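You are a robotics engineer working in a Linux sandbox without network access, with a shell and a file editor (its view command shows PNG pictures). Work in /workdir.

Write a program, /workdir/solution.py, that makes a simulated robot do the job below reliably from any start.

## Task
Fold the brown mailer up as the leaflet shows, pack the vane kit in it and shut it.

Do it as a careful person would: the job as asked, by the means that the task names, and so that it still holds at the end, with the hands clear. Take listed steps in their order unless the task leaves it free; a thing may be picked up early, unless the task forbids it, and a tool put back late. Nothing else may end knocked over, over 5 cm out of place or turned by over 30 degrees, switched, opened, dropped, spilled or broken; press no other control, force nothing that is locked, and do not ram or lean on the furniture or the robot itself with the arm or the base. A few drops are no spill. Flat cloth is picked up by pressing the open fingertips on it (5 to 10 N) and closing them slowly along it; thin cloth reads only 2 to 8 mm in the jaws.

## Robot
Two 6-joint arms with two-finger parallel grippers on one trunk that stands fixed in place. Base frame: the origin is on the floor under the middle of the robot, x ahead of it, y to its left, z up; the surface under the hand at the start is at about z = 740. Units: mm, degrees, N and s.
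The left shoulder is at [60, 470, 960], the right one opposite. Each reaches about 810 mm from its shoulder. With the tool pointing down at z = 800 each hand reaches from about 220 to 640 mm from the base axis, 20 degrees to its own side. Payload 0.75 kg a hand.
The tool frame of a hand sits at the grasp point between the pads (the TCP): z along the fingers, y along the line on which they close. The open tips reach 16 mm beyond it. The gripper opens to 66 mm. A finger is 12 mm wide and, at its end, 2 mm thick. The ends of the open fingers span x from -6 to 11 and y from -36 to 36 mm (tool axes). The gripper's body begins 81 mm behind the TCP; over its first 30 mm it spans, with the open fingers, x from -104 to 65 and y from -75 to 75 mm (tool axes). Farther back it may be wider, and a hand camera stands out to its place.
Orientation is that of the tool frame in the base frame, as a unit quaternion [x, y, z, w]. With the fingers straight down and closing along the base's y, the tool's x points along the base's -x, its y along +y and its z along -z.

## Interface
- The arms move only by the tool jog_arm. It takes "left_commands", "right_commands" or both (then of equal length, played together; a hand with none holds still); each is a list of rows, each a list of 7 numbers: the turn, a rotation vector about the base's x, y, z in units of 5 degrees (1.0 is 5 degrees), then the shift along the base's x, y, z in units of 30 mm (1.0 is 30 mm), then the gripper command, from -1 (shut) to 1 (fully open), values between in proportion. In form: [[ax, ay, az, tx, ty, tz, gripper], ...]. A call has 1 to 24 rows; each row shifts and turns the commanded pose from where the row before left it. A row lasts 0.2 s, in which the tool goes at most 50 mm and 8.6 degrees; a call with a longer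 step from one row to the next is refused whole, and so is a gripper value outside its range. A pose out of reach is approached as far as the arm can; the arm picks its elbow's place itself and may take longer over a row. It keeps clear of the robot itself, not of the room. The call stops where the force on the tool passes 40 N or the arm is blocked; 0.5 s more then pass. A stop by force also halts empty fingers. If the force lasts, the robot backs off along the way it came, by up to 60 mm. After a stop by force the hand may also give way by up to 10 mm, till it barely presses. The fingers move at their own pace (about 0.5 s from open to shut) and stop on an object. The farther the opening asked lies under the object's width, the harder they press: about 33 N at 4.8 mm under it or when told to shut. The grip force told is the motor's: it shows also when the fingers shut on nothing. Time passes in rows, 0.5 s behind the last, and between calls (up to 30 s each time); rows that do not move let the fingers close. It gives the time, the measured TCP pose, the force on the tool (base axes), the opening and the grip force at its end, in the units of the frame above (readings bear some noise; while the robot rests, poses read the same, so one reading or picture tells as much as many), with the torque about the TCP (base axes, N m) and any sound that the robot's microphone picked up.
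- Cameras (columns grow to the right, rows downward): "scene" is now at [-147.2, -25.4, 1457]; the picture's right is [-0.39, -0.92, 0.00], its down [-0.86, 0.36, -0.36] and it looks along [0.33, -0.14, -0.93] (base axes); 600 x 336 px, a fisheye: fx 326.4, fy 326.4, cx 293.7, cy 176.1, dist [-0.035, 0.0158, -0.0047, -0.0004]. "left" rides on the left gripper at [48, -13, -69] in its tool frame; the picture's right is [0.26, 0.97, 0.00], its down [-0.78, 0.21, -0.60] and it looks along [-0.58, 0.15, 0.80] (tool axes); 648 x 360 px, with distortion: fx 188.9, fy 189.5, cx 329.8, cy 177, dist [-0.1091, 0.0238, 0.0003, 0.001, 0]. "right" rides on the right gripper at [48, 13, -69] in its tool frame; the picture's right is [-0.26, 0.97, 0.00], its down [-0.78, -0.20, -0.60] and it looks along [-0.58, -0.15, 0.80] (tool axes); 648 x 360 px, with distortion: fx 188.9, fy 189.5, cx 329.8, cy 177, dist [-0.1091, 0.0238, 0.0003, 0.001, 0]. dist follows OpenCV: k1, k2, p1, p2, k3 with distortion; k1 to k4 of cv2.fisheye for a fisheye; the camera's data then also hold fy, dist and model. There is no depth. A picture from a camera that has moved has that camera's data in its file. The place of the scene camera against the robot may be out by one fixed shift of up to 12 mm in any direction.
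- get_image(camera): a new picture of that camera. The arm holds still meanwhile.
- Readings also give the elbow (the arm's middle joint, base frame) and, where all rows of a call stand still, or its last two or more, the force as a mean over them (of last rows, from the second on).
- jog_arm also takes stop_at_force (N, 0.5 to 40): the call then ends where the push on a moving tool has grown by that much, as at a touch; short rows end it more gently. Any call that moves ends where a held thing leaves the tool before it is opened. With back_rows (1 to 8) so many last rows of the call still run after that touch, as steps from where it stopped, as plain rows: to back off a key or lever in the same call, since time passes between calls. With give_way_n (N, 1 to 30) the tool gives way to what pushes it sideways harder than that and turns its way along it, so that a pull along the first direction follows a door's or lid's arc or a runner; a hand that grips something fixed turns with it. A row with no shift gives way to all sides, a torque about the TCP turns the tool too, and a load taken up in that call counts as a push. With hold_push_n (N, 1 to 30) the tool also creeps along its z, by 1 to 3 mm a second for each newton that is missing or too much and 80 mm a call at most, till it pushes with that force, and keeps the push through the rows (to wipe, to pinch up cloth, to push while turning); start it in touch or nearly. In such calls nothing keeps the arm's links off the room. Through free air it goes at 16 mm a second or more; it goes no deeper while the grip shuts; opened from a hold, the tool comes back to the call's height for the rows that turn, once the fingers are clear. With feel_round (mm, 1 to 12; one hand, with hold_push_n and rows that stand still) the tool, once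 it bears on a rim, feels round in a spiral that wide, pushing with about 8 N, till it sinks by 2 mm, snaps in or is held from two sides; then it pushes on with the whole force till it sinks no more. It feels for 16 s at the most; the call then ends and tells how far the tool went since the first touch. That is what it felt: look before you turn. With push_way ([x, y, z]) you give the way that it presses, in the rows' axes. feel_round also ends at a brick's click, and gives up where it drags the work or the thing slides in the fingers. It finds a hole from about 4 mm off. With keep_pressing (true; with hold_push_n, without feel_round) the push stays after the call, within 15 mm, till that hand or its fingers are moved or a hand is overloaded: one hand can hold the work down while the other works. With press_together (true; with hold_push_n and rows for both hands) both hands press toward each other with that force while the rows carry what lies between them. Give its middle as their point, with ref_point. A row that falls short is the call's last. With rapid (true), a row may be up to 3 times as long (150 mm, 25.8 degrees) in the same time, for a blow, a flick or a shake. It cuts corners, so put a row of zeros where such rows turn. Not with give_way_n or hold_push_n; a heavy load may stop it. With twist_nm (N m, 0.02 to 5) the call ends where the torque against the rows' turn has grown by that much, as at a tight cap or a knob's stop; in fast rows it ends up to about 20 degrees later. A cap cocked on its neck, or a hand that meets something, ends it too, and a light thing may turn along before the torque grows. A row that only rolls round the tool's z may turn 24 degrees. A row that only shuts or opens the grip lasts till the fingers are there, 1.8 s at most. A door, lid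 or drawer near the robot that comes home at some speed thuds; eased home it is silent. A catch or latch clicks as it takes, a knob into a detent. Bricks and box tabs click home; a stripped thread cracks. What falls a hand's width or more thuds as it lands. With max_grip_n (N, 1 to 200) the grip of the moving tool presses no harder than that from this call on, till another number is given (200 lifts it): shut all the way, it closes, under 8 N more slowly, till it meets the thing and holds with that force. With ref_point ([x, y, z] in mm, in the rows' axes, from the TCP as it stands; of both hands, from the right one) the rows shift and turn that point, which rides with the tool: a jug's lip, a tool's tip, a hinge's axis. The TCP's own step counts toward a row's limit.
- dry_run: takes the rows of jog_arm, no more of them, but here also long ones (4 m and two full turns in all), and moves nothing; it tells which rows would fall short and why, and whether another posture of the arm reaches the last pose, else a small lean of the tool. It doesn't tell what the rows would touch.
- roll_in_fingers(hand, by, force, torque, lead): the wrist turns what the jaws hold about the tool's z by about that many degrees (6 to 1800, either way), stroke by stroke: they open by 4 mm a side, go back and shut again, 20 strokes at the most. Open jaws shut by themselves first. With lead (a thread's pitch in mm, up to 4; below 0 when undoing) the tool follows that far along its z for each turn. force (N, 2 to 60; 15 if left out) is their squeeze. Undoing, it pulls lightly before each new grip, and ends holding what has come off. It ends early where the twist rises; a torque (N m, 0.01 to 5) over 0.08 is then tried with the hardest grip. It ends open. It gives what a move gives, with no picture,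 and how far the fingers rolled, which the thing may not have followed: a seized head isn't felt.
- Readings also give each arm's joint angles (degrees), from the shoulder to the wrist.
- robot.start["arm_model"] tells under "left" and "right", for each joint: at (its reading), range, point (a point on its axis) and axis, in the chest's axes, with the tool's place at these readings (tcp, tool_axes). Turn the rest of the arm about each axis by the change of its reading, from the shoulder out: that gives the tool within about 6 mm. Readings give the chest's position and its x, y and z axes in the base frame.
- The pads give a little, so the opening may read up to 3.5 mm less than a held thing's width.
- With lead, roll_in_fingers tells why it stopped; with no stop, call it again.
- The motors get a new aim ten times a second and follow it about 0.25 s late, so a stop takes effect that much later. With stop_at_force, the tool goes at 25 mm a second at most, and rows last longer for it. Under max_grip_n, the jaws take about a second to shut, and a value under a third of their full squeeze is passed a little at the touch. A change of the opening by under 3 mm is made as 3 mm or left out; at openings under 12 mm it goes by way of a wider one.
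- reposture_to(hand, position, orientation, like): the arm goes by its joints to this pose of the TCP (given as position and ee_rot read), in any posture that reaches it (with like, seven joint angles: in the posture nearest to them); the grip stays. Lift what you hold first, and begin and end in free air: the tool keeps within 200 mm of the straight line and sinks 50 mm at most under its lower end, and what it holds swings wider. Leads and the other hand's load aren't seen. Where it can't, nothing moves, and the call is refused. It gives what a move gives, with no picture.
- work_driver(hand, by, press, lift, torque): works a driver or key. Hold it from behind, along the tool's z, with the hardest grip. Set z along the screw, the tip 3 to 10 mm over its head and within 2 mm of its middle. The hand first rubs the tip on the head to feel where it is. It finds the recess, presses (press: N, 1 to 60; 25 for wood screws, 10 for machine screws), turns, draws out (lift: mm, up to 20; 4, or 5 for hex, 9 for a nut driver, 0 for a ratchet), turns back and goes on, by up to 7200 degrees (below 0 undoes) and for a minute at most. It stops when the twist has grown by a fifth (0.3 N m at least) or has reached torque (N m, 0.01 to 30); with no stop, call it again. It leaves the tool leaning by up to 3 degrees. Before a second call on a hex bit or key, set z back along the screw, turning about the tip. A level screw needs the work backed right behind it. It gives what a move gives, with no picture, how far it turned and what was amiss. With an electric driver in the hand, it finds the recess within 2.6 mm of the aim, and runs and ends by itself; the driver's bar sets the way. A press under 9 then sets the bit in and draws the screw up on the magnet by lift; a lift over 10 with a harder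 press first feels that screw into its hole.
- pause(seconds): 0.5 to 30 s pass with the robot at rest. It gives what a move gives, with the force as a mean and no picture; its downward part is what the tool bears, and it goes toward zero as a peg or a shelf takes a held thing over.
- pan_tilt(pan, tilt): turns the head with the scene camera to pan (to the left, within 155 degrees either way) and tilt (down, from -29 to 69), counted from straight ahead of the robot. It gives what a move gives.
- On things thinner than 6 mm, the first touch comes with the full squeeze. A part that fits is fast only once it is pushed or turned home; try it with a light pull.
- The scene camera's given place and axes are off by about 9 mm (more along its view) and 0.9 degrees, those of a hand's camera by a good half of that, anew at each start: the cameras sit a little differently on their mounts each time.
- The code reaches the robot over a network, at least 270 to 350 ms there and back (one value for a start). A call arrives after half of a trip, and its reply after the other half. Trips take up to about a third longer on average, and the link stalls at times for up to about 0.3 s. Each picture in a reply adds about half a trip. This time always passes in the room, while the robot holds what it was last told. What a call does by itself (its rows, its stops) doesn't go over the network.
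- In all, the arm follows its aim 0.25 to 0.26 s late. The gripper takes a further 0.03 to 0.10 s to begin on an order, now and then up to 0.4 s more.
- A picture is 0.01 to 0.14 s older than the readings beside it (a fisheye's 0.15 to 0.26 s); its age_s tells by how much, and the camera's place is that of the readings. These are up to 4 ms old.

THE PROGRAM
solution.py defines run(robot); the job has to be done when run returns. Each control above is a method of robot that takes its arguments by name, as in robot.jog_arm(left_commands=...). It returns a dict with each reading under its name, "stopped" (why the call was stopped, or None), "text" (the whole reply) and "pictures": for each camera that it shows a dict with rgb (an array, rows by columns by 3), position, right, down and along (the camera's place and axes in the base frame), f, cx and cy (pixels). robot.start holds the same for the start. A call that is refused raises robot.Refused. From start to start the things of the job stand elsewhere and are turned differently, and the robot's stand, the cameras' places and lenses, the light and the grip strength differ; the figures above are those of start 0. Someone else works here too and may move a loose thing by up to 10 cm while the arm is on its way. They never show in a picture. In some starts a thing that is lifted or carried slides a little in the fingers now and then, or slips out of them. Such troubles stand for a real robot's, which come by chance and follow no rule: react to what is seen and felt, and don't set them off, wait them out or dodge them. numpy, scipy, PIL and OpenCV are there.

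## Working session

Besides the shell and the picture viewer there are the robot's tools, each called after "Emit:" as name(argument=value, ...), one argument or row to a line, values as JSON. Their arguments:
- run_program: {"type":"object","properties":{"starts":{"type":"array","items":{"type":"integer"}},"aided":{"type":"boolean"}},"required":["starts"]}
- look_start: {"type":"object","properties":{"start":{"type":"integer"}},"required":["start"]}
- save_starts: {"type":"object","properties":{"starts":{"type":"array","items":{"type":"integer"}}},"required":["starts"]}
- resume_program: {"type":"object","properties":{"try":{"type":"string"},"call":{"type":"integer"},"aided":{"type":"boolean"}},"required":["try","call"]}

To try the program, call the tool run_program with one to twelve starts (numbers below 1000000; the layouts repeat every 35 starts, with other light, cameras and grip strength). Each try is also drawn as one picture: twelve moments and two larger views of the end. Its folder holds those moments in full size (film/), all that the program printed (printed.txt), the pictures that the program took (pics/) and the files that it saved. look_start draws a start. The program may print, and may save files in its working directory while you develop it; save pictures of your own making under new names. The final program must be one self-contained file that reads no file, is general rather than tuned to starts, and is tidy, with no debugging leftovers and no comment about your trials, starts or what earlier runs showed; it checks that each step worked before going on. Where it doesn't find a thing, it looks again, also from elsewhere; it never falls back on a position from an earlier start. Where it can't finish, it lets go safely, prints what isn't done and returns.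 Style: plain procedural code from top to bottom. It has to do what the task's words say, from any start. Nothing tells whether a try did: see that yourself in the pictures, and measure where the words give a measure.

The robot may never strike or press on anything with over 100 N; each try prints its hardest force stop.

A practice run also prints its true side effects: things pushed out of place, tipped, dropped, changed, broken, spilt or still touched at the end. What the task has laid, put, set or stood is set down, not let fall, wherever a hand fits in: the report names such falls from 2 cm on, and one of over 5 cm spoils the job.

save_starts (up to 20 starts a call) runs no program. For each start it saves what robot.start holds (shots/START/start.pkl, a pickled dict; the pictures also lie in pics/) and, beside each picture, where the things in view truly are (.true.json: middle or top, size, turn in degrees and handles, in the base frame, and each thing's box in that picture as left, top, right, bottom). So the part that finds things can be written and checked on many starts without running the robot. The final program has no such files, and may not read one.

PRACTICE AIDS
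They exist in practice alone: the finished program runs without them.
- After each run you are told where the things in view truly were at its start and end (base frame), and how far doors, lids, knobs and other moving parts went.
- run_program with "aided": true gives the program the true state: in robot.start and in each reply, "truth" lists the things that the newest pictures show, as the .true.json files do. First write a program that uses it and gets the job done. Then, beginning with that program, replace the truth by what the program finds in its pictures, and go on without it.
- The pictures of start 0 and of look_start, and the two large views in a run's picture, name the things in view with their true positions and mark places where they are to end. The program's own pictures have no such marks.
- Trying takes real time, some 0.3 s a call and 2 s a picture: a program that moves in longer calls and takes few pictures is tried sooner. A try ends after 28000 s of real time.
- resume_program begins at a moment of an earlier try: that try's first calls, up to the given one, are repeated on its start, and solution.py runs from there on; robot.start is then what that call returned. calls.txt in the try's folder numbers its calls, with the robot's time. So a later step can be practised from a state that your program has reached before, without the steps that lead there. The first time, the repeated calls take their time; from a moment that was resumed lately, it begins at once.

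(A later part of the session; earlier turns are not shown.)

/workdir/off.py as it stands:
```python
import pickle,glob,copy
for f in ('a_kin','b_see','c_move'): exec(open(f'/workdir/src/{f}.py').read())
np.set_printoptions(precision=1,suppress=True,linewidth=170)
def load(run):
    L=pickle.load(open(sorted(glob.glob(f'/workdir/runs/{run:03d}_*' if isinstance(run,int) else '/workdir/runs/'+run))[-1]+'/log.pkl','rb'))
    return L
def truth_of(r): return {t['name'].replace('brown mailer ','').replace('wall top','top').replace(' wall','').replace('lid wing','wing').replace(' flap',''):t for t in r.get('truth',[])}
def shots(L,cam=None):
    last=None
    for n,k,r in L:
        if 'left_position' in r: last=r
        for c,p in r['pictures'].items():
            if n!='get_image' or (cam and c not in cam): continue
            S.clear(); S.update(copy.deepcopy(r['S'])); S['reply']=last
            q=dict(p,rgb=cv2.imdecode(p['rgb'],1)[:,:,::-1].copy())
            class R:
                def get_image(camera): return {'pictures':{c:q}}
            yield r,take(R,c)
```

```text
truly, parts that move: brown mailer right inner wall turns from 90 (shut) to 0 (open) degrees: 0 at the start, 0 to 108.9 on the way, 93 at the end; brown mailer left lid wing turns from 90 (shut) to 0 (open) degrees: 0 at the start, -0.1 to 172 on the way, 91 at the end; brown mailer left back ear turns from 90 (shut) to 0 (open) degrees: 0 at the start, -23.3 to 172 on the way, 89.8 at the end; brown mailer right wall top turns from 90 (shut) to 0 (open) degrees: 0 at the start, -0.3 to 99.5 on the way, 86.2 at the end; brown mailer back wall turns from 90 (shut) to 0 (open) degrees: -0 at the start, -0 to 145.2 on the way, 91.3 at the end; brown mailer lid turns from 90 (shut) to 0 (open) degrees: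 -0 at the start, -41.1 to 91.3 on the way, 91.2 at the end; brown mailer right front ear turns from 90 (shut) to 0 (open) degrees: -0 at the start, -25.8 to 172 on the way, 89.4 at the end; brown mailer right outer wall turns from 90 (shut) to 0 (open) degrees: -0 at the start, -0 to 90.5 on the way, 89.5 at the end
The mailer is folded, packed and shut.

start 62: the program ran to its end; ended at 945 s after 447 calls; force stops 0; side effects: none; picture: runs/090_start62/film.png
truly, at the start (base frame, mm): brown mailer middle [343.0, 104.0, 741.0], turned -82.0 degrees; vane kit middle [409.0, -174.0, 753.0], turned -66.0 degrees; brown mailer inside top [347.0, 105.0, 743.0], turned -82.0 degrees; brown mailer right inner wall middle [367.0, -69.0, 741.0], turned to 0.0 degrees (shut 90.0, open 0.0); brown mailer right wall top middle [363.0, -40.0, 741.0], turned to 0.0 degrees (shut 90.0, open 0.0); brown mailer right outer wall middle [359.0, -10.0, 741.0], turned to -0.0 degrees (shut 90.0, open 0.0); brown mailer right front ear middle [281.0, -13.0, 741.0], turned to -0.0 degrees (shut 90.0, open 0.0); brown mailer left outer wall middle [327.0, 218.0, 741.0], turned to -0.0 degrees (shut 90.0, open 0.0); brown mailer front wall middle [265.0, 93.0, 741.0], turned to 0.0 degrees (shut 90.0, open 0.0); brown mailer back wall middle [421.0, 115.0, 741.0], turned to -0.0 degrees (shut 90.0, open 0.0); brown mailer left front ear middle [251.0, 200.0, 741.0], turned to -0.0 degrees (shut 90.0, open 0.0); brown mailer right back ear middle [435.0, 8.0, 741.0], turned to 0.0 degrees (shut 90.0, open 0.0); brown mailer left wall top middle [323.0, 247.0, 741.0], turned to 0.0 degrees (shut 90.0, open 0.0); brown mailer left back ear middle [405.0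, 221.0, 741.0], turned to 0.0 degrees (shut 90.0, open 0.0); brown mailer left inner wall middle [319.0, 276.0, 741.0], turned to 0.0 degrees (shut 90.0, open 0.0); brown mailer lid middle [498.0, 126.0, 741.0], turned to -0.0 degrees (shut 90.0, open 0.0)
truly, at the end (base frame, mm): brown mailer middle [381.0, -1.0, 741.0], turned -87.0 degrees; vane kit middle [382.0, -4.0, 756.0], turned -94.0 degrees; brown mailer left wall top middle [377.0, 84.0, 795.0], turned to 86.0 degrees (shut 90.0, open 0.0); brown mailer right wall top middle [386.0, -87.0, 795.0], turned to 86.0 degrees (shut 90.0, open 0.0); brown mailer left outer wall middle [377.0, 87.0, 768.0], turned to 89.5 degrees (shut 90.0, open 0.0); brown mailer right front ear middle [356.0, -88.0, 767.0], turned to 89.4 degrees (shut 90.0, open 0.0); brown mailer right outer wall middle [386.0, -90.0, 768.0], turned to 89.5 degrees (shut 90.0, open 0.0); brown mailer left lid wing middle [378.0, 75.0, 773.0], turned to 91.1 degrees (shut 90.0, open 0.0); brown mailer right inner wall middle [385.0, -83.0, 769.0], turned to 93.2 degrees (shut 90.0, open 0.0); brown mailer right lid wing middle [386.0, -78.0, 773.0], turned to 91.6 degrees (shut 90.0, open 0.0); brown mailer right back ear middle [415.0, -85.0, 766.0], turned to 89.5 degrees (shut 90.0, open 0.0); brown mailer lid middle [382.0, -1.0, 792.0], turned to 91.3 degrees (shut 90.0, open 0.0); brown mailer front wall middle [329.0, -4.0, 768.0], turned to 89.2 degrees (shut 90.0, open 0.0); brown mailer tuck flap middle [332.0, -4.0, 767.0], turned to 88.2 degrees (shut 90.0, open 0.0); brown mailer back wall middle [433.0, 1.0, 768.0], turned to 91.3 degrees (shut 90.0, open 0.0)
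truly, parts that move: brown mailer right inner wall turns from 90 (shut) to 0 (open) degrees: 0 at the start, 0 to 110.5 on the way, 93.2 at the end; brown mailer right wall top turns from 90 (shut) to 0 (open) degrees: 0 at the start, 0 to 99.4 on the way, 86 at the end; brown mailer right outer wall turns from 90 (shut) to 0 (open) degrees: -0 at the start, -0 to 90.5 on the way, 89.5 at the end; brown mailer right front ear turns from 90 (shut) to 0 (open) degrees: -0 at the start, -27.4 to 172 on the way, 89.4 at the end; brown mailer left outer wall turns from 90 (shut) to 0 (open) degrees: -0 at the start, -0.1 to 90.5 on the way, 89.5 at the end; brown mailer front wall turns from 90 (shut) to 0 (open) degrees: 0 at the start, 0 to 147.8 on the way, 89.2 at the end; brown mailer back wall turns from 90 (shut) to 0 (open) degrees: -0 at the start, -0 to 144.7 on the way, 91.3 at the end; brown mailer left front ear turns from 90 (shut) to 0 (open) degrees: -0 at the start, -27.4 to 172 on the way, 89.7 at the end
The mailer is folded, packed and shut.

start 125: the program ran to its end; ended at 974 s after 465 calls; force stops 0; side effects: none; picture: runs/090_start125/film.png
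truly, at the start (base frame, mm): brown mailer middle [398.0, 128.0, 741.0], turned -135.0 degrees; vane kit middle [356.0, -82.0, 753.0], turned -130.0 degrees; brown mailer inside top [401.0, 125.0, 743.0], turned -135.0 degrees; brown mailer left front ear middle [420.0, 259.0, 741.0], turned to -0.0 degrees (shut 90.0, open 0.0); brown mailer left inner wall middle [522.0, 251.0, 741.0], turned to 0.0 degrees (shut 90.0, open 0.0); brown mailer left wall top middle [501.0, 230.0, 741.0], turned to 0.0 degrees (shut 90.0, open 0.0); brown mailer left outer wall middle [480.0, 209.0, 741.0], turned to -0.0 degrees (shut 90.0, open 0.0); brown mailer front wall middle [343.0, 184.0, 741.0], turned to 0.0 degrees (shut 90.0, open 0.0); brown mailer left back ear middle [529.0, 149.0, 741.0], turned to 0.0 degrees (shut 90.0, open 0.0); brown mailer back wall middle [454.0, 72.0, 741.0], turned to -0.0 degrees (shut 90.0, open 0.0); brown mailer right inner wall middle [274.0, 6.0, 741.0], turned to 0.0 degrees (shut 90.0, open 0.0); brown mailer right wall top middle [295.0, 26.0, 741.0], turned to 0.0 degrees (shut 90.0, open 0.0); brown mailer left lid wing middle [577.0, 84.0, 741.0], turned to 0.0 degrees (shut 90.0, open 0.0); brown mailer right back ear middle [376.0, -3.0, 741.0], turned to 0.0 degrees (shut 90.0, open 0.0); brown mailer right outer wall middle [316.0, 47.0, 741.0], turned to -0.0 degrees (shut 90.0, open 0.0); brown mailer right front ear middle [267.0, 108.0, 741.0], turned to -0.0 degrees (shut 90.0, open 0.0)
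truly, at the end (base frame, mm): vane kit middle [377.0, -7.0, 756.0], turned -102.0 degrees; brown mailer right wall top middle [380.0, -98.0, 795.0], turned to 86.1 degrees (shut 90.0, open 0.0); brown mailer left wall top middle [379.0, 72.0, 795.0], turned to 86.8 degrees (shut 90.0, open 0.0); brown mailer right outer wall middle [380.0, -101.0, 768.0], turned to 89.5 degrees (shut 90.0, open 0.0); brown mailer right front ear middle [350.0, -98.0, 767.0], turned to 89.4 degrees (shut 90.0, open 0.0); brown mailer right inner wall middle [380.0, -94.0, 769.0], turned to 93.1 degrees (shut 90.0, open 0.0); brown mailer right lid wing middle [381.0, -90.0, 773.0], turned to 90.8 degrees (shut 90.0, open 0.0); brown mailer left outer wall middle [379.0, 76.0, 768.0], turned to 89.5 degrees (shut 90.0, open 0.0); brown mailer right back ear middle [409.0, -98.0, 766.0], turned to 89.5 degrees (shut 90.0, open 0.0); brown mailer left lid wing middle [380.0, 64.0, 773.0], turned to 91.5 degrees (shut 90.0, open 0.0); brown mailer lid middle [380.0, -13.0, 792.0], turned to 91.2 degrees (shut 90.0, open 0.0); brown mailer front wall middle [327.0, -13.0, 768.0], turned to 89.2 degrees (shut 90.0, open 0.0); brown mailer tuck flap middle [330.0, -13.0, 767.0], turned to 88.3 degrees (shut 90.0, open 0.0); brown mailer back wall middle [432.0, -12.0, 768.0], turned to 91.3 degrees (shut 90.0, open 0.0)
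truly, parts that move: brown mailer left front ear turns from 90 (shut) to 0 (open) degrees: -0 at the start, -27.1 to 172 on the way, 89.4 at the end; brown mailer left inner wall turns from 90 (shut) to 0 (open) degrees: 0 at the start, 0 to 109.3 on the way, 92.4 at the end; brown mailer left wall top turns from 90 (shut) to 0 (open) degrees: 0 at the start, -0.3 to 96.4 on the way, 86.8 at the end; brown mailer left outer wall turns from 90 (shut) to 0 (open) degrees: -0 at the start, -0.1 to 90.5 on the way, 89.5 at the end; brown mailer front wall turns from 90 (shut) to 0 (open) degrees: 0 at the start, 0 to 147.7 on the way, 89.2 at the end; brown mailer left back ear turns from 90 (shut) to 0 (open) degrees: 0 at the start, -25.3 to 172 on the way, 90 at the end; brown mailer back wall turns from 90 (shut) to 0 (open) degrees: -0 at the start, -0 to 145.8 on the way, 91.3 at the end; brown mailer right inner wall turns from 90 (shut) to 0 (open) degrees: 0 at the start, 0 to 109.9 on the way, 93.1 at the end
[37] get_ready: there is nothing under the fingers
The mailer is folded, packed and shut.

start 127: the program ran to its end; ended at 1198 s after 568 calls; force stops 0; side effects: none; picture: runs/090_start127/film.png
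truly, at the start (base frame, mm): brown mailer middle [343.0, 30.0, 741.0], turned -55.0 degrees; vane kit middle [328.0, -270.0, 753.0], turned 95.0 degrees; brown mailer inside top [346.0, 32.0, 743.0], turned -55.0 degrees; brown mailer left back ear middle [344.0, 162.0, 741.0], turned to 0.0 degrees (shut 90.0, open 0.0); brown mailer left lid wing middle [416.0, 199.0, 741.0], turned to 0.0 degrees (shut 90.0, open 0.0); brown mailer back wall middle [408.0, 75.0, 741.0], turned to -0.0 degrees (shut 90.0, open 0.0); brown mailer lid middle [471.0, 120.0, 741.0], turned to -0.0 degrees (shut 90.0, open 0.0); brown mailer left outer wall middle [277.0, 124.0, 741.0], turned to -0.0 degrees (shut 90.0, open 0.0); brown mailer left wall top middle [260.0, 148.0, 741.0], turned to 0.0 degrees (shut 90.0, open 0.0); brown mailer tuck flap middle [531.0, 163.0, 741.0], turned to -0.0 degrees (shut 90.0, open 0.0); brown mailer left inner wall middle [243.0, 172.0, 741.0], turned to 0.0 degrees (shut 90.0, open 0.0); brown mailer right lid wing middle [527.0, 42.0, 741.0], turned to 0.0 degrees (shut 90.0, open 0.0); brown mailer right back ear middle [469.0, -13.0, 741.0], turned to 0.0 degrees (shut 90.0, open 0.0); brown mailer left front ear middle [218.0, 73.0, 741.0], turned to -0.0 degrees (shut 90.0, open 0.0); brown mailer front wall middle [279.0, -16.0, 741.0], turned to 0.0 degrees (shut 90.0, open 0.0); brown mailer right outer wall middle [410.0, -64.0, 741.0], turned to -0.0 degrees (shut 90.0, open 0.0)
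truly, at the end (base frame, mm): vane kit middle [383.0, -10.0, 756.0], turned 86.0 degrees; brown mailer right wall top middle [383.0, -95.0, 795.0], turned to 86.9 degrees (shut 90.0, open 0.0); brown mailer left wall top middle [379.0, 75.0, 795.0], turned to 84.5 degrees (shut 90.0, open 0.0); brown mailer right front ear middle [353.0, -96.0, 767.0], turned to 89.4 degrees (shut 90.0, open 0.0); brown mailer right outer wall middle [384.0, -98.0, 768.0], turned to 89.5 degrees (shut 90.0, open 0.0); brown mailer right inner wall middle [383.0, -91.0, 769.0], turned to 92.3 degrees (shut 90.0, open 0.0); brown mailer left outer wall middle [378.0, 79.0, 768.0], turned to 89.5 degrees (shut 90.0, open 0.0); brown mailer right lid wing middle [384.0, -86.0, 773.0], turned to 91.4 degrees (shut 90.0, open 0.0); brown mailer right back ear middle [413.0, -94.0, 766.0], turned to 89.5 degrees (shut 90.0, open 0.0); brown mailer left lid wing middle [379.0, 65.0, 773.0], turned to 95.0 degrees (shut 90.0, open 0.0); brown mailer lid middle [381.0, -10.0, 792.0], turned to 91.4 degrees (shut 90.0, open 0.0); brown mailer front wall middle [328.0, -11.0, 768.0], turned to 89.3 degrees (shut 90.0, open 0.0); brown mailer tuck flap middle [331.0, -11.0, 767.0], turned to 88.1 degrees (shut 90.0, open 0.0); brown mailer back wall middle [433.0, -8.0, 768.0], turned to 91.2 degrees (shut 90.0, open 0.0)
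truly, parts that move: brown mailer left back ear turns from 90 (shut) to 0 (open) degrees: 0 at the start, -23 to 172 on the way, 89.6 at the end; brown mailer left lid wing turns from 90 (shut) to 0 (open) degrees: 0 at the start, 0 to 172 on the way, 95 at the end; brown mailer back wall turns from 90 (shut) to 0 (open) degrees: -0 at the start, -0.1 to 144.6 on the way, 91.2 at the end; brown mailer lid turns from 90 (shut) to 0 (open) degrees: -0 at the start, -40.5 to 91.4 on the way, 91.4 at the end; brown mailer left outer wall turns from 90 (shut) to 0 (open) degrees: -0 at the start, -0.1 to 90.5 on the way, 89.5 at the end; brown mailer left wall top turns from 90 (shut) to 0 (open) degrees: 0 at the start, -0.2 to 89.5 on the way, 84.5 at the end; brown mailer tuck flap turns from 90 (shut) to 0 (open) degrees: -0 at the start, -0 to 124.8 on the way, 88.1 at the end; brown mailer left inner wall turns from 90 (shut) to 0 (open) degrees: 0 at the start, 0 to 111.1 on the way, 94.7 at the end
[38] get_ready: there is nothing under the fingers
[225] fold_ears: the right front ear is not in the jaws
[281] fold_ears: the left front ear is not in the jaws
[477] fold_wing: the left wing is not in the jaws
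The mailer is folded, packed and shut.

start 128: the program ran to its end; ended at 1013 s after 468 calls; force stops 1, the hardest at 40 N; side effects: none; picture: runs/090_start128/film.png
truly, at the start (base frame, mm): brown mailer middle [338.0, 181.0, 741.0], turned -100.0 degrees; vane kit middle [308.0, -68.0, 753.0], turned 72.0 degrees; brown mailer inside top [342.0, 181.0, 743.0], turned -100.0 degrees; brown mailer right inner wall middle [307.0, 10.0, 741.0], turned to 0.0 degrees (shut 90.0, open 0.0); brown mailer right wall top middle [312.0, 39.0, 741.0], turned to 0.0 degrees (shut 90.0, open 0.0); brown mailer right outer wall middle [317.0, 68.0, 741.0], turned to -0.0 degrees (shut 90.0, open 0.0); brown mailer right front ear middle [242.0, 89.0, 741.0], turned to -0.0 degrees (shut 90.0, open 0.0); brown mailer right back ear middle [395.0, 61.0, 741.0], turned to 0.0 degrees (shut 90.0, open 0.0); brown mailer left inner wall middle [369.0, 353.0, 741.0], turned to 0.0 degrees (shut 90.0, open 0.0); brown mailer left wall top middle [363.0, 324.0, 741.0], turned to 0.0 degrees (shut 90.0, open 0.0); brown mailer left outer wall middle [358.0, 294.0, 741.0], turned to -0.0 degrees (shut 90.0, open 0.0); brown mailer left front ear middle [280.0, 301.0, 741.0], turned to -0.0 degrees (shut 90.0, open 0.0); brown mailer left back ear middle [433.0, 273.0, 741.0], turned to 0.0 degrees (shut 90.0, open 0.0); brown mailer right lid wing middle [475.0, 59.0, 741.0], turned to 0.0 degrees (shut 90.0, open 0.0); brown mailer front wall middle [260.0, 195.0, 741.0], turned to 0.0 degrees (shut 90.0, open 0.0); brown mailer back wall middle [416.0, 167.0, 741.0], turned to -0.0 degrees (shut 90.0, open 0.0)
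truly, at the end (base frame, mm): brown mailer middle [386.0, -3.0, 741.0], turned -87.0 degrees; vane kit middle [389.0, -6.0, 756.0], turned 87.0 degrees; brown mailer left wall top middle [381.0, 83.0, 795.0], turned to 85.8 degrees (shut 90.0, open 0.0); brown mailer right wall top middle [391.0, -88.0, 795.0], turned to 86.5 degrees (shut 90.0, open 0.0); brown mailer right front ear middle [361.0, -89.0, 767.0], turned to 89.4 degrees (shut 90.0, open 0.0); brown mailer left outer wall middle [381.0, 86.0, 768.0], turned to 89.5 degrees (shut 90.0, open 0.0); brown mailer right outer wall middle [391.0, -91.0, 768.0], turned to 89.5 degrees (shut 90.0, open 0.0); brown mailer left lid wing middle [382.0, 74.0, 773.0], turned to 91.6 degrees (shut 90.0, open 0.0); brown mailer right inner wall middle [391.0, -84.0, 769.0], turned to 92.7 degrees (shut 90.0, open 0.0); brown mailer right lid wing middle [391.0, -79.0, 773.0], turned to 92.2 degrees (shut 90.0, open 0.0); brown mailer right back ear middle [420.0, -86.0, 766.0], turned to 89.5 degrees (shut 90.0, open 0.0); brown mailer lid middle [386.0, -3.0, 792.0], turned to 91.2 degrees (shut 90.0, open 0.0); brown mailer front wall middle [333.0, -6.0, 768.0], turned to 89.1 degrees (shut 90.0, open 0.0); brown mailer tuck flap middle [336.0, -5.0, 767.0], turned to 88.3 degrees (shut 90.0, open 0.0); brown mailer back wall middle [438.0, 1.0, 768.0], turned to 91.3 degrees (shut 90.0, open 0.0); leaflet middle [710.0, 130.0, 873.0], turned -83.0 degrees
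truly, parts that move: brown mailer right inner wall turns from 90 (shut) to 0 (open) degrees: 0 at the start, 0 to 109.2 on the way, 92.7 at the end; brown mailer right wall top turns from 90 (shut) to 0 (open) degrees: 0 at the start, 0 to 99.3 on the way, 86.5 at the end; brown mailer right outer wall turns from 90 (shut) to 0 (open) degrees: -0 at the start, -0 to 90.4 on the way, 89.5 at the end; brown mailer right front ear turns from 90 (shut) to 0 (open) degrees: -0 at the start, -27.8 to 172 on the way, 89.4 at the end; brown mailer right back ear turns from 90 (shut) to 0 (open) degrees: 0 at the start, -21.3 to 172 on the way, 89.5 at the end; brown mailer left inner wall turns from 90 (shut) to 0 (open) degrees: 0 at the start, 0 to 109.9 on the way, 93.4 at the end; brown mailer left wall top turns from 90 (shut) to 0 (open) degrees: 0 at the start, -0.4 to 95.2 on the way, 85.8 at the end; brown mailer left outer wall turns from 90 (shut) to 0 (open) degrees: -0 at the start, -0.1 to 90.5 on the way, 89.5 at the end
[57] get_ready: stopped in row 18 (left hand): the force on the tool passed its limit 
The mailer is folded, packed and shut.

start 129: the program ran to its end; ended at 1023 s after 483 calls; force stops 0; side effects: none; picture: runs/090_start129/film.png
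truly, at the start (base frame, mm): brown mailer middle [365.0, 245.0, 741.0], turned -30.0 degrees; vane kit middle [270.0, 43.0, 753.0], turned -26.0 degrees; brown mailer inside top [367.0, 248.0, 743.0], turned -30.0 degrees; brown mailer front wall middle [326.0, 177.0, 741.0], turned to 0.0 degrees (shut 90.0, open 0.0); brown mailer right front ear middle [421.0, 124.0, 741.0], turned to -0.0 degrees (shut 90.0, open 0.0); brown mailer left front ear middle [233.0, 231.0, 741.0], turned to -0.0 degrees (shut 90.0, open 0.0); brown mailer right outer wall middle [465.0, 188.0, 741.0], turned to -0.0 degrees (shut 90.0, open 0.0); brown mailer right wall top middle [491.0, 173.0, 741.0], turned to 0.0 degrees (shut 90.0, open 0.0); brown mailer right inner wall middle [517.0, 159.0, 741.0], turned to 0.0 degrees (shut 90.0, open 0.0); brown mailer left lid wing middle [360.0, 429.0, 741.0], turned to 0.0 degrees (shut 90.0, open 0.0); brown mailer left outer wall middle [266.0, 302.0, 741.0], turned to -0.0 degrees (shut 90.0, open 0.0); brown mailer lid middle [443.0, 381.0, 741.0], turned to -0.0 degrees (shut 90.0, open 0.0); brown mailer tuck flap middle [479.0, 445.0, 741.0], turned to -0.0 degrees (shut 90.0, open 0.0); brown mailer left back ear middle [310.0, 366.0, 741.0], turned to 0.0 degrees (shut 90.0, open 0.0); brown mailer left wall top middle [240.0, 317.0, 741.0], turned to 0.0 degrees (shut 90.0, open 0.0); brown mailer back wall middle [405.0, 314.0, 741.0], turned to -0.0 degrees (shut 90.0, open 0.0)
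truly, at the end (base frame, mm): brown mailer middle [383.0, 11.0, 741.0], turned -89.0 degrees; vane kit middle [384.0, 3.0, 756.0], turned -93.0 degrees; brown mailer left wall top middle [382.0, 96.0, 795.0], turned to 85.4 degrees (shut 90.0, open 0.0); brown mailer left outer wall middle [382.0, 99.0, 768.0], turned to 89.5 degrees (shut 90.0, open 0.0); brown mailer right wall top middle [383.0, -74.0, 795.0], turned to 86.5 degrees (shut 90.0, open 0.0); brown mailer left lid wing middle [382.0, 87.0, 773.0], turned to 91.3 degrees (shut 90.0, open 0.0); brown mailer right front ear middle [353.0, -75.0, 767.0], turned to 89.4 degrees (shut 90.0, open 0.0); brown mailer right inner wall middle [383.0, -71.0, 769.0], turned to 92.7 degrees (shut 90.0, open 0.0); brown mailer right lid wing middle [384.0, -66.0, 773.0], turned to 90.8 degrees (shut 90.0, open 0.0); brown mailer right back ear middle [413.0, -74.0, 766.0], turned to 89.5 degrees (shut 90.0, open 0.0); brown mailer lid middle [383.0, 11.0, 792.0], turned to 91.4 degrees (shut 90.0, open 0.0); brown mailer front wall middle [330.0, 10.0, 768.0], turned to 89.3 degrees (shut 90.0, open 0.0); brown mailer tuck flap middle [333.0, 10.0, 767.0], turned to 88.1 degrees (shut 90.0, open 0.0); brown mailer back wall middle [435.0, 11.0, 768.0], turned to 91.2 degrees (shut 90.0, open 0.0); leaflet middle [733.0, 183.0, 873.0], turned -103.0 degrees
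truly, parts that move: brown mailer front wall turns from 90 (shut) to 0 (open) degrees: 0 at the start, 0 to 149.7 on the way, 89.3 at the end; brown mailer right front ear turns from 90 (shut) to 0 (open) degrees: -0 at the start, -41.2 to 172 on the way, 89.4 at the end; brown mailer left front ear turns from 90 (shut) to 0 (open) degrees: -0 at the start, -38.6 to 172 on the way, 89.4 at the end; brown mailer right outer wall turns from 90 (shut) to 0 (open) degrees: -0 at the start, -0 to 90.5 on the way, 89.5 at the end; brown mailer right wall top turns from 90 (shut) to 0 (open) degrees: 0 at the start, -0.2 to 99.5 on the way, 86.5 at the end; brown mailer right inner wall turns from 90 (shut) to 0 (open) degrees: 0 at the start, 0 to 109.5 on the way, 92.7 at the end; brown mailer left lid wing turns from 90 (shut) to 0 (open) degrees: 0 at the start, 0 to 172 on the way, 91.3 at the end; brown mailer left outer wall turns from 90 (shut) to 0 (open) degrees: -0 at the start, -0.1 to 90.5 on the way, 89.5 at the end
The mailer is folded, packed and shut.

start 130: the program ran to its end; ended at 968 s after 459 calls; force stops 0; side effects: none; picture: runs/090_start130/film.png
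truly, at the start (base frame, mm): brown mailer middle [255.0, 95.0, 741.0], turned -95.0 degrees; vane kit middle [405.0, -100.0, 753.0], turned 75.0 degrees; brown mailer inside top [259.0, 95.0, 743.0], turned -95.0 degrees; brown mailer left back ear middle [341.0, 196.0, 741.0], turned to 0.0 degrees (shut 90.0, open 0.0); brown mailer left lid wing middle [420.0, 177.0, 741.0], turned to 0.0 degrees (shut 90.0, open 0.0); brown mailer left outer wall middle [265.0, 209.0, 741.0], turned to -0.0 degrees (shut 90.0, open 0.0); brown mailer left wall top middle [267.0, 239.0, 741.0], turned to 0.0 degrees (shut 90.0, open 0.0); brown mailer left inner wall middle [270.0, 268.0, 741.0], turned to 0.0 degrees (shut 90.0, open 0.0); brown mailer back wall middle [334.0, 88.0, 741.0], turned to -0.0 degrees (shut 90.0, open 0.0); brown mailer lid middle [411.0, 82.0, 741.0], turned to -0.0 degrees (shut 90.0, open 0.0); brown mailer tuck flap middle [484.0, 75.0, 741.0], turned to -0.0 degrees (shut 90.0, open 0.0); brown mailer left front ear middle [187.0, 209.0, 741.0], turned to -0.0 degrees (shut 90.0, open 0.0); brown mailer right inner wall middle [240.0, -79.0, 741.0], turned to 0.0 degrees (shut 90.0, open 0.0); brown mailer right wall top middle [243.0, -49.0, 741.0], turned to 0.0 degrees (shut 90.0, open 0.0); brown mailer front wall middle [177.0, 102.0, 741.0], turned to 0.0 degrees (shut 90.0, open 0.0); brown mailer right lid wing middle [404.0, -14.0, 741.0], turned to 0.0 degrees (shut 90.0, open 0.0)
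truly, at the end (base frame, mm): brown mailer middle [382.0, -5.0, 741.0], turned -87.0 degrees; vane kit middle [386.0, -3.0, 756.0], turned 85.0 degrees; brown mailer left wall top middle [379.0, 81.0, 795.0], turned to 86.6 degrees (shut 90.0, open 0.0); brown mailer right wall top middle [386.0, -90.0, 795.0], turned to 86.1 degrees (shut 90.0, open 0.0); brown mailer right front ear middle [356.0, -91.0, 767.0], turned to 89.4 degrees (shut 90.0, open 0.0); brown mailer left outer wall middle [378.0, 84.0, 768.0], turned to 89.5 degrees (shut 90.0, open 0.0); brown mailer right outer wall middle [386.0, -93.0, 768.0], turned to 89.5 degrees (shut 90.0, open 0.0); brown mailer right inner wall middle [386.0, -86.0, 769.0], turned to 93.1 degrees (shut 90.0, open 0.0); brown mailer left lid wing middle [379.0, 72.0, 773.0], turned to 91.6 degrees (shut 90.0, open 0.0); brown mailer right lid wing middle [386.0, -82.0, 773.0], turned to 89.5 degrees (shut 90.0, open 0.0); brown mailer lid middle [383.0, -5.0, 792.0], turned to 91.2 degrees (shut 90.0, open 0.0); brown mailer front wall middle [330.0, -7.0, 768.0], turned to 89.1 degrees (shut 90.0, open 0.0); brown mailer tuck flap middle [333.0, -7.0, 767.0], turned to 88.3 degrees (shut 90.0, open 0.0); leaflet middle [668.0, 204.0, 873.0], turned -79.0 degrees; brown mailer back wall middle [434.0, -2.0, 768.0], turned to 91.3 degrees (shut 90.0, open 0.0)
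truly, parts that move: brown mailer left back ear turns from 90 (shut) to 0 (open) degrees: 0 at the start, -24.2 to 172 on the way, 89.6 at the end; brown mailer left lid wing turns from 90 (shut) to 0 (open) degrees: 0 at the start, 0 to 172 on the way, 91.6 at the end; brown mailer left outer wall turns from 90 (shut) to 0 (open) degrees: -0 at the start, -0.1 to 90.5 on the way, 89.5 at the end; brown mailer left wall top turns from 90 (shut) to 0 (open) degrees: 0 at the start, -0.2 to 95.9 on the way, 86.6 at the end; brown mailer left inner wall turns from 90 (shut) to 0 (open) degrees: 0 at the start, 0 to 110.2 on the way, 92.6 at the end; brown mailer back wall turns from 90 (shut) to 0 (open) degrees: -0 at the start, -0 to 146.6 on the way, 91.3 at the end; brown mailer lid turns from 90 (shut) to 0 (open) degrees: -0 at the start, -39.5 to 91.3 on the way, 91.2 at the end; brown mailer tuck flap turns from 90 (shut) to 0 (open) degrees: -0 at the start, -0 to 123.9 on the way, 88.3 at the end
The mailer is folded, packed and shut.

start 131: the program ran to its end; ended at 970 s after 458 calls; force stops 0; side effects: none; picture: runs/090_start131/film.png
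truly, at the start (base frame, mm): brown mailer middle [452.0, 188.0, 741.0], turned -62.0 degrees; vane kit middle [341.0, -36.0, 753.0], turned -4.0 degrees; brown mailer inside top [455.0, 190.0, 743.0], turned -62.0 degrees; brown mailer left outer wall middle [397.0, 289.0, 741.0], turned to -0.0 degrees (shut 90.0, open 0.0); brown mailer left wall top middle [383.0, 315.0, 741.0], turned to 0.0 degrees (shut 90.0, open 0.0); brown mailer left back ear middle [469.0, 319.0, 741.0], turned to 0.0 degrees (shut 90.0, open 0.0); brown mailer left inner wall middle [369.0, 341.0, 741.0], turned to 0.0 degrees (shut 90.0, open 0.0); brown mailer left front ear middle [332.0, 246.0, 741.0], turned to -0.0 degrees (shut 90.0, open 0.0); brown mailer right front ear middle [434.0, 56.0, 741.0], turned to -0.0 degrees (shut 90.0, open 0.0); brown mailer back wall middle [521.0, 225.0, 741.0], turned to -0.0 degrees (shut 90.0, open 0.0); brown mailer left lid wing middle [544.0, 347.0, 741.0], turned to 0.0 degrees (shut 90.0, open 0.0); brown mailer front wall middle [382.0, 150.0, 741.0], turned to 0.0 degrees (shut 90.0, open 0.0); brown mailer lid middle [589.0, 262.0, 741.0], turned to -0.0 degrees (shut 90.0, open 0.0); brown mailer right outer wall middle [506.0, 86.0, 741.0], turned to -0.0 degrees (shut 90.0, open 0.0); brown mailer right wall top middle [520.0, 60.0, 741.0], turned to 0.0 degrees (shut 90.0, open 0.0); brown mailer right inner wall middle [534.0, 34.0, 741.0], turned to 0.0 degrees (shut 90.0, open 0.0)
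truly, at the end (base frame, mm): brown mailer middle [374.0, 2.0, 741.0], turned -89.0 degrees; vane kit middle [376.0, 1.0, 756.0], turned -95.0 degrees; brown mailer left wall top middle [373.0, 88.0, 795.0], turned to 85.4 degrees (shut 90.0, open 0.0); brown mailer right wall top middle [376.0, -83.0, 795.0], turned to 87.3 degrees (shut 90.0, open 0.0); brown mailer left outer wall middle [373.0, 91.0, 768.0], turned to 89.5 degrees (shut 90.0, open 0.0); brown mailer right front ear middle [346.0, -83.0, 767.0], turned to 89.4 degrees (shut 90.0, open 0.0); brown mailer right outer wall middle [376.0, -86.0, 768.0], turned to 89.5 degrees (shut 90.0, open 0.0); brown mailer left lid wing middle [373.0, 79.0, 773.0], turned to 91.5 degrees (shut 90.0, open 0.0); brown mailer right inner wall middle [376.0, -79.0, 769.0], turned to 91.9 degrees (shut 90.0, open 0.0); brown mailer right lid wing middle [376.0, -74.0, 773.0], turned to 91.0 degrees (shut 90.0, open 0.0); brown mailer lid middle [375.0, 2.0, 792.0], turned to 91.4 degrees (shut 90.0, open 0.0); brown mailer front wall middle [322.0, 1.0, 768.0], turned to 89.2 degrees (shut 90.0, open 0.0); brown mailer tuck flap middle [325.0, 1.0, 767.0], turned to 88.1 degrees (shut 90.0, open 0.0); brown mailer back wall middle [426.0, 3.0, 768.0], turned to 91.2 degrees (shut 90.0, open 0.0)
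truly, parts that move: brown mailer left outer wall turns from 90 (shut) to 0 (open) degrees: -0 at the start, -0.1 to 90.5 on the way, 89.5 at the end; brown mailer left wall top turns from 90 (shut) to 0 (open) degrees: 0 at the start, -0.2 to 92.9 on the way, 85.4 at the end; brown mailer left back ear turns from 90 (shut) to 0 (open) degrees: 0 at the start, -23.5 to 172 on the way, 90 at the end; brown mailer left inner wall turns from 90 (shut) to 0 (open) degrees: 0 at the start, 0 to 112.4 on the way, 93.8 at the end; brown mailer left front ear turns from 90 (shut) to 0 (open) degrees: -0 at the start, -34.1 to 172 on the way, 90 at the end; brown mailer right front ear turns from 90 (shut) to 0 (open) degrees: -0 at the start, -34.1 to 172 on the way, 89.4 at the end; brown mailer back wall turns from 90 (shut) to 0 (open) degrees: -0 at the start, -0.1 to 145.8 on the way, 91.2 at the end; brown mailer left lid wing turns from 90 (shut) to 0 (open) degrees: 0 at the start, 0 to 172 on the way, 91.5 at the end
The mailer is folded, packed and shut.
```

```bash
cd /workdir && cat src/[a-j]_*.py > solution.py && python3 -m py_compile solution.py && cp solution.py final_v5.py && diff final_v4.py final_v5.py; wc solution.py; grep -n "open(\|pickle\|truth\|imwrite\|\.save(" solution.py | head
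```

```text
1587a1588
>     bear_down(robot, 'right', 6)
1689c1690
<     steps += [('shutting the lid', 6, shut_lid)]
---
>     steps += [('shutting the lid', 8, shut_lid)]
 1698  9852 74568 solution.py
```

```bash
cd /workdir && python3 sm.py 90_128 50 62 2>&1 | cut -c1-400 | head -60
```

```text
== 090_start128
50 survey:2 go_home:5 M331,15,-97 l[0 0 123] lag[0 -1 -7] F[0 -1 -3] w0.0 
51 go_home:6 travel:13 M331,15,-97 l[-305 -53 232] lag[1 -1 2] F[2 5 -1] w65.5 
52 square_up:4 survey:6 M331,15,-97 scene est[332. 19. -97.3] 0.97
53 square_up:14 travel:13 M331,15,-97 l[-172 2 63] lag[0 2 -1] F[-2 -3 1] w0.0 r[47 154 62] lag[2 -1 -1] F[5 -3 1] w0.0 
54 slide:3 press:2 M331,15,-97 l[-172 -1 13] lag[0 -1 -1] F[0 1 2] w0.0 r[46 154 12] lag[1 -1 -2] F[0 1 1] w0.0 
55 slide:3 press:3 M332,16,-97 l[-172 -1 3] lag[0 -1 -1] F[0 1 10] w0.0 r[44 153 4] lag[-1 -2 0] F[6 -3 14] w0.0 
56 slide:3 press:10 M332,16,-97 l[-172 -1 2] lag[0 -1 -1] F[0 3 16] w0.0 r[44 153 4] lag[-1 -2 0] F[4 -2 15] w0.0 
57 square_up:15 slide:5 M346,-13,-136 l[-111 137 5] lag[-11 -12 1] F[3 4 0] w0.0 r[153 102 6] lag[-8 9 3] F[4 -4 0] w0.0 TROUBLE stopped in row 18 (left hand): the force on the tool passed its limit at 40 N (the readings are from after the stop); the commanded pose is now the measured one STOP stopped in row 18 (left hand): the force on the to
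58 draw_back:11 M348,-7,-135 l[-111 136 6] lag[0 -1 1] F[3 2 3] w19.7 
59 draw_back:11 M348,-7,-135 r[154 104 5] lag[0 2 -1] F[3 -3 2] w19.9 
60 draw_back:13 lift_off:3 M348,-7,-135 r[158 100 11] lag[4 -2 -10] F[-4 3 -3] w19.9 
61 draw_back:13 lift_off:4 M348,-7,-135 r[159 99 62] lag[3 -1 -9] F[-1 0 -3] w19.9 
62 draw_back:13 lift_off:3 M347,-6,-135 l[-117 128 10] lag[-4 -6 -9] F[3 4 -3] w19.9 
```

```bash
cd /workdir && grep -n -i "start [0-9]\|trial\|earlier run\|debug\|TODO\|run 0\|print(" solution.py; sed -n 1,60p solution.py; sed -n 1560,1698p solution.py
```

```text
1695:            print(f'Stopped: {trouble}. Not done: ' + ', '.join(name for name, *_ in steps[i:]) + '.')
1698:    print('The mailer is folded, packed and shut.')
import re
from collections import namedtuple

import numpy as np
import cv2
from scipy.ndimage import map_coordinates
from scipy.optimize import least_squares
from scipy.spatial.transform import Rotation

# ---------------------------------------------------------------- geometry

TABLE = 740.0
HANDS = ('left', 'right')
SIDE = {'left': 1.0, 'right': -1.0}
OTHER = {'left': 'right', 'right': 'left'}
SENSE = {'left': np.array([-1, 1, 1, -1, 1, -1]), 'right': np.ones(6)}
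UPPER_ARM, ELBOW_OFFSET, FOREARM, WRIST_TO_TCP = 300.0, 59.55, 300.0, 199.8
FLANGE = np.array([[0, 0, 1.0], [0, 1, 0], [-1, 0, 0]])
TIP = np.array([3.0, 0.0, 16.0])


def rx(a):
    c, s = np.cos(np.radians(a)), np.sin(np.radians(a))
    return np.array([[1, 0, 0], [0, c, -s], [0, s, c]])


def ry(a):
    c, s = np.cos(np.radians(a)), np.sin(np.radians(a))
    return np.array([[c, 0, s], [0, 1, 0], [-s, 0, c]])


def rz(a):
    c, s = np.cos(np.radians(a)), np.sin(np.radians(a))
    return np.array([[c, -s, 0], [s, c, 0], [0, 0, 1]])


def rotvec(R):
    return Rotation.from_matrix(R).as_rotvec(degrees=True)


def rotmat(v):
    return cv2.Rodrigues(np.radians(np.asarray(v, float)))[0]


def unit(v):
    v = np.asarray(v, float)
    return v / np.linalg.norm(v)


def wrap(a, span=360.0):
    return (a + span / 2) % span - span / 2


def shoulder(hand):
    return np.array([60.0, 470.0 * SIDE[hand], 960.0])


def forward(hand, q):
    """TCP place and axes for the six joint angles."""
    R = rz(q[0]) @ ry(q[1])
    move(robot, 'right', [tuck_grip(-12, 76, 24)], rest=1)
    move(robot, 'right', [tuck_grip(-12, 76, 24, 62)], step=12)


# the lid's bend; how far from the tuck flap the rear fingertip bears on it; the hand's turn, opening and push
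SHUT = ((-8, 20, 0, 66), (20, 20, 0, 66), (42, 21, 0, 66), (48, 27, 0, 64), (48, 35, 0, 51), (49, 38, 3, 42), (52, 38, 8, 35),
        (62, 38, 17, 35, 1), (68, 38, 21, 36, 1), (74, 38, 24, 37, 2), (77, 36, 12, 41, 2), (79, 32, 6, 58, 2), (84, 28, 3, 60, 3))


def over_lid(lid, inset, turn, opening, push=0.0, tilt=17.0):
    """The right hand astride the corner between lid and tuck flap, with its rear fingertip on the lid."""
    origin, frame = mailer_pose()
    place = [-15, 53, 54.25] + rx(lid) @ [0, CARD / 2, 101.6 - inset] + rx(turn) @ [0, -opening / 2, 1.5]
    return Pose(origin + frame @ place, frame @ rx(turn) @ axes(180, tilt), grip_for(opening), -push * UP)


def lower_lid(robot):
    """One finger brings the lid down while the other keeps the tuck flap bent so far that it goes in behind the front wall."""
    travel(robot, then=[over_lid(*row) for row in SHUT], right=shifted(over_lid(0, 20, 0, 66, tilt=32), 70 * UP))
    look(robot, 'right')
    first = min(angle('lid') - 10, 40)
    move(robot, 'right', [shifted(over_lid(first, 20, 0, 66, tilt=32), 62 * UP), over_lid(first, 20, 0, 66)], step=15)
    way = [over_lid(*row) for row in SHUT if row[0] > first]
    expect('lid', 35, 12)
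    move(robot, 'right', way[:-9], step=10)
    settle(robot, 'right')
    for pose in way[-9:-3]:
        move(robot, 'right', [pose], step=6)
    bear_down(robot, 'right', 6)
    if tip_pose('right').place[2] > goal_pose('right').place[2] + 5:
        move(robot, 'right', way[-5:-10:-1], step=6)
        raise Trouble('the tuck flap does not go in')
    for pose in way[-3:]:
        move(robot, 'right', [pose], step=6)


def is_shut(robot):
    """Looks at the lid and its tuck flap from the side."""
    go_home(robot)
    view = at(215, -12, 70, 180, 35, grip=1.0)
    travel(robot, then=[view], right=shifted(view, 90 * UP))
    move(robot, 'right', [view])
    pic = take(robot, 'right')
    may_have_moved(8, 3)
    track(pic)
    for _ in range(2):
        for name in ('lid', 'tuck'):
            find_bend(pic, [name])
        may_have_moved(4, 2)
        share = track(pic)
    go_home(robot)
    if share < 0.55:
        raise Trouble('the lid is not to be seen')
    return angle('lid') > 85 and angle('tuck') > 60


def shut_lid(robot):
    """Bends the tuck flap, brings the lid down and presses it home. The front wall is a handle only while the lid is up."""
    survey(robot, ['lid'], ['tuck'])
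    if angle('lid') < 45:
        bring_back(robot)
    if is_shut(robot):
        return
    if angle('tuck') < 50 and angle('lid') < 20:
        steady(robot, 'left', 18)
        bend_tuck(robot)
        lift_off(robot, 'left', 15, 15)
        may_have_moved(5, 2)
    steady(robot, 'left', 18)
    if angle('lid') > 62 and angle('lid') + angle('tuck') > 158:
        travel(robot, then=[over_lid(*SHUT[-1])], right=shifted(over_lid(*SHUT[-1][:4]), 70 * UP))
    else:
        lower_lid(robot)
    press(robot, 12, right=over_lid(90, 28, 3, 60))
    expect('lid', 89, 3)
    expect('tuck', 88, 4)
    wait(robot, 5)
    lift_off(robot, 'right', 40, 0)
    lift_off(robot, 'left')
    if not is_shut(robot):
        raise Trouble('the lid has sprung open')


# ---------------------------------------------------------------- the job

def draw_back(robot):
    """Sets the kit down if it is in the hand, lets go of the card and takes both hands out of the work."""
    for _ in range(3):
        try:
            if S['carrying'] and width('right') > 40:
                pose = goal_pose('right')
                press(robot, 6, right=shifted(pose, (TABLE + 14 - pose.place[2]) * UP))
            S['carrying'] = False
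            poses = {h: goal_pose(h)._replace(push=np.zeros(3)) for h in HANDS
                     if np.linalg.norm(goal_pose(h).place - home(h).place) > 15}
            for hand, pose in poses.items():
                move(robot, hand, [pose._replace(grip=grip_for(min(width(hand) + 20, OPENING)))], rest=1, max_grip_n=200)
            for hand in list(poses)[::-1]:
                lift_off(robot, hand, 50, 15)
            may_have_moved(8, 4)
            go_home(robot)
            for hand in HANDS:
                reposture(robot, hand, S['goal'][hand])
            return
        except Trouble:
            S['carrying'] = False


def attempt(robot, tries, step, *args):
    """Does a step. After a mishap the hands draw back, what they felt of their friction in it is dropped,
    and the step begins again with a fresh look."""
    trail = dict(S['trail'])
    for S['mishaps'] in range(tries):
        try:
            return step(robot, *args)
        except Trouble:
            S['trail'] = dict(trail)
            draw_back(robot)
            S['trail'] = dict(trail)
            if S['mishaps'] == tries - 1:
                raise


def run(robot):
    start_state(robot)
    steps = [('making room', 8, get_ready), ('the front wall', 10, raise_front), ('the back wall', 6, raise_back)]
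    steps += [(f'the {hand} ears', 6, fold_ears, hand) for hand in HANDS[::-1]]
    steps += [(f'the {hand} side wall', 8, fold_side, hand) for hand in HANDS]
    steps += [('packing the kit', 6, pack_kit)]
    steps += [(f'the {hand} wing', 6, fold_wing, hand) for hand in HANDS[::-1]]
    steps += [('shutting the lid', 8, shut_lid)]
    for i, (_, *step) in enumerate(steps):
        try:
            attempt(robot, *step)
        except Trouble as trouble:
            print(f'Stopped: {trouble}. Not done: ' + ', '.join(name for name, *_ in steps[i:]) + '.')
            return
    draw_back(robot)
    print('The mailer is folded, packed and shut.')
```

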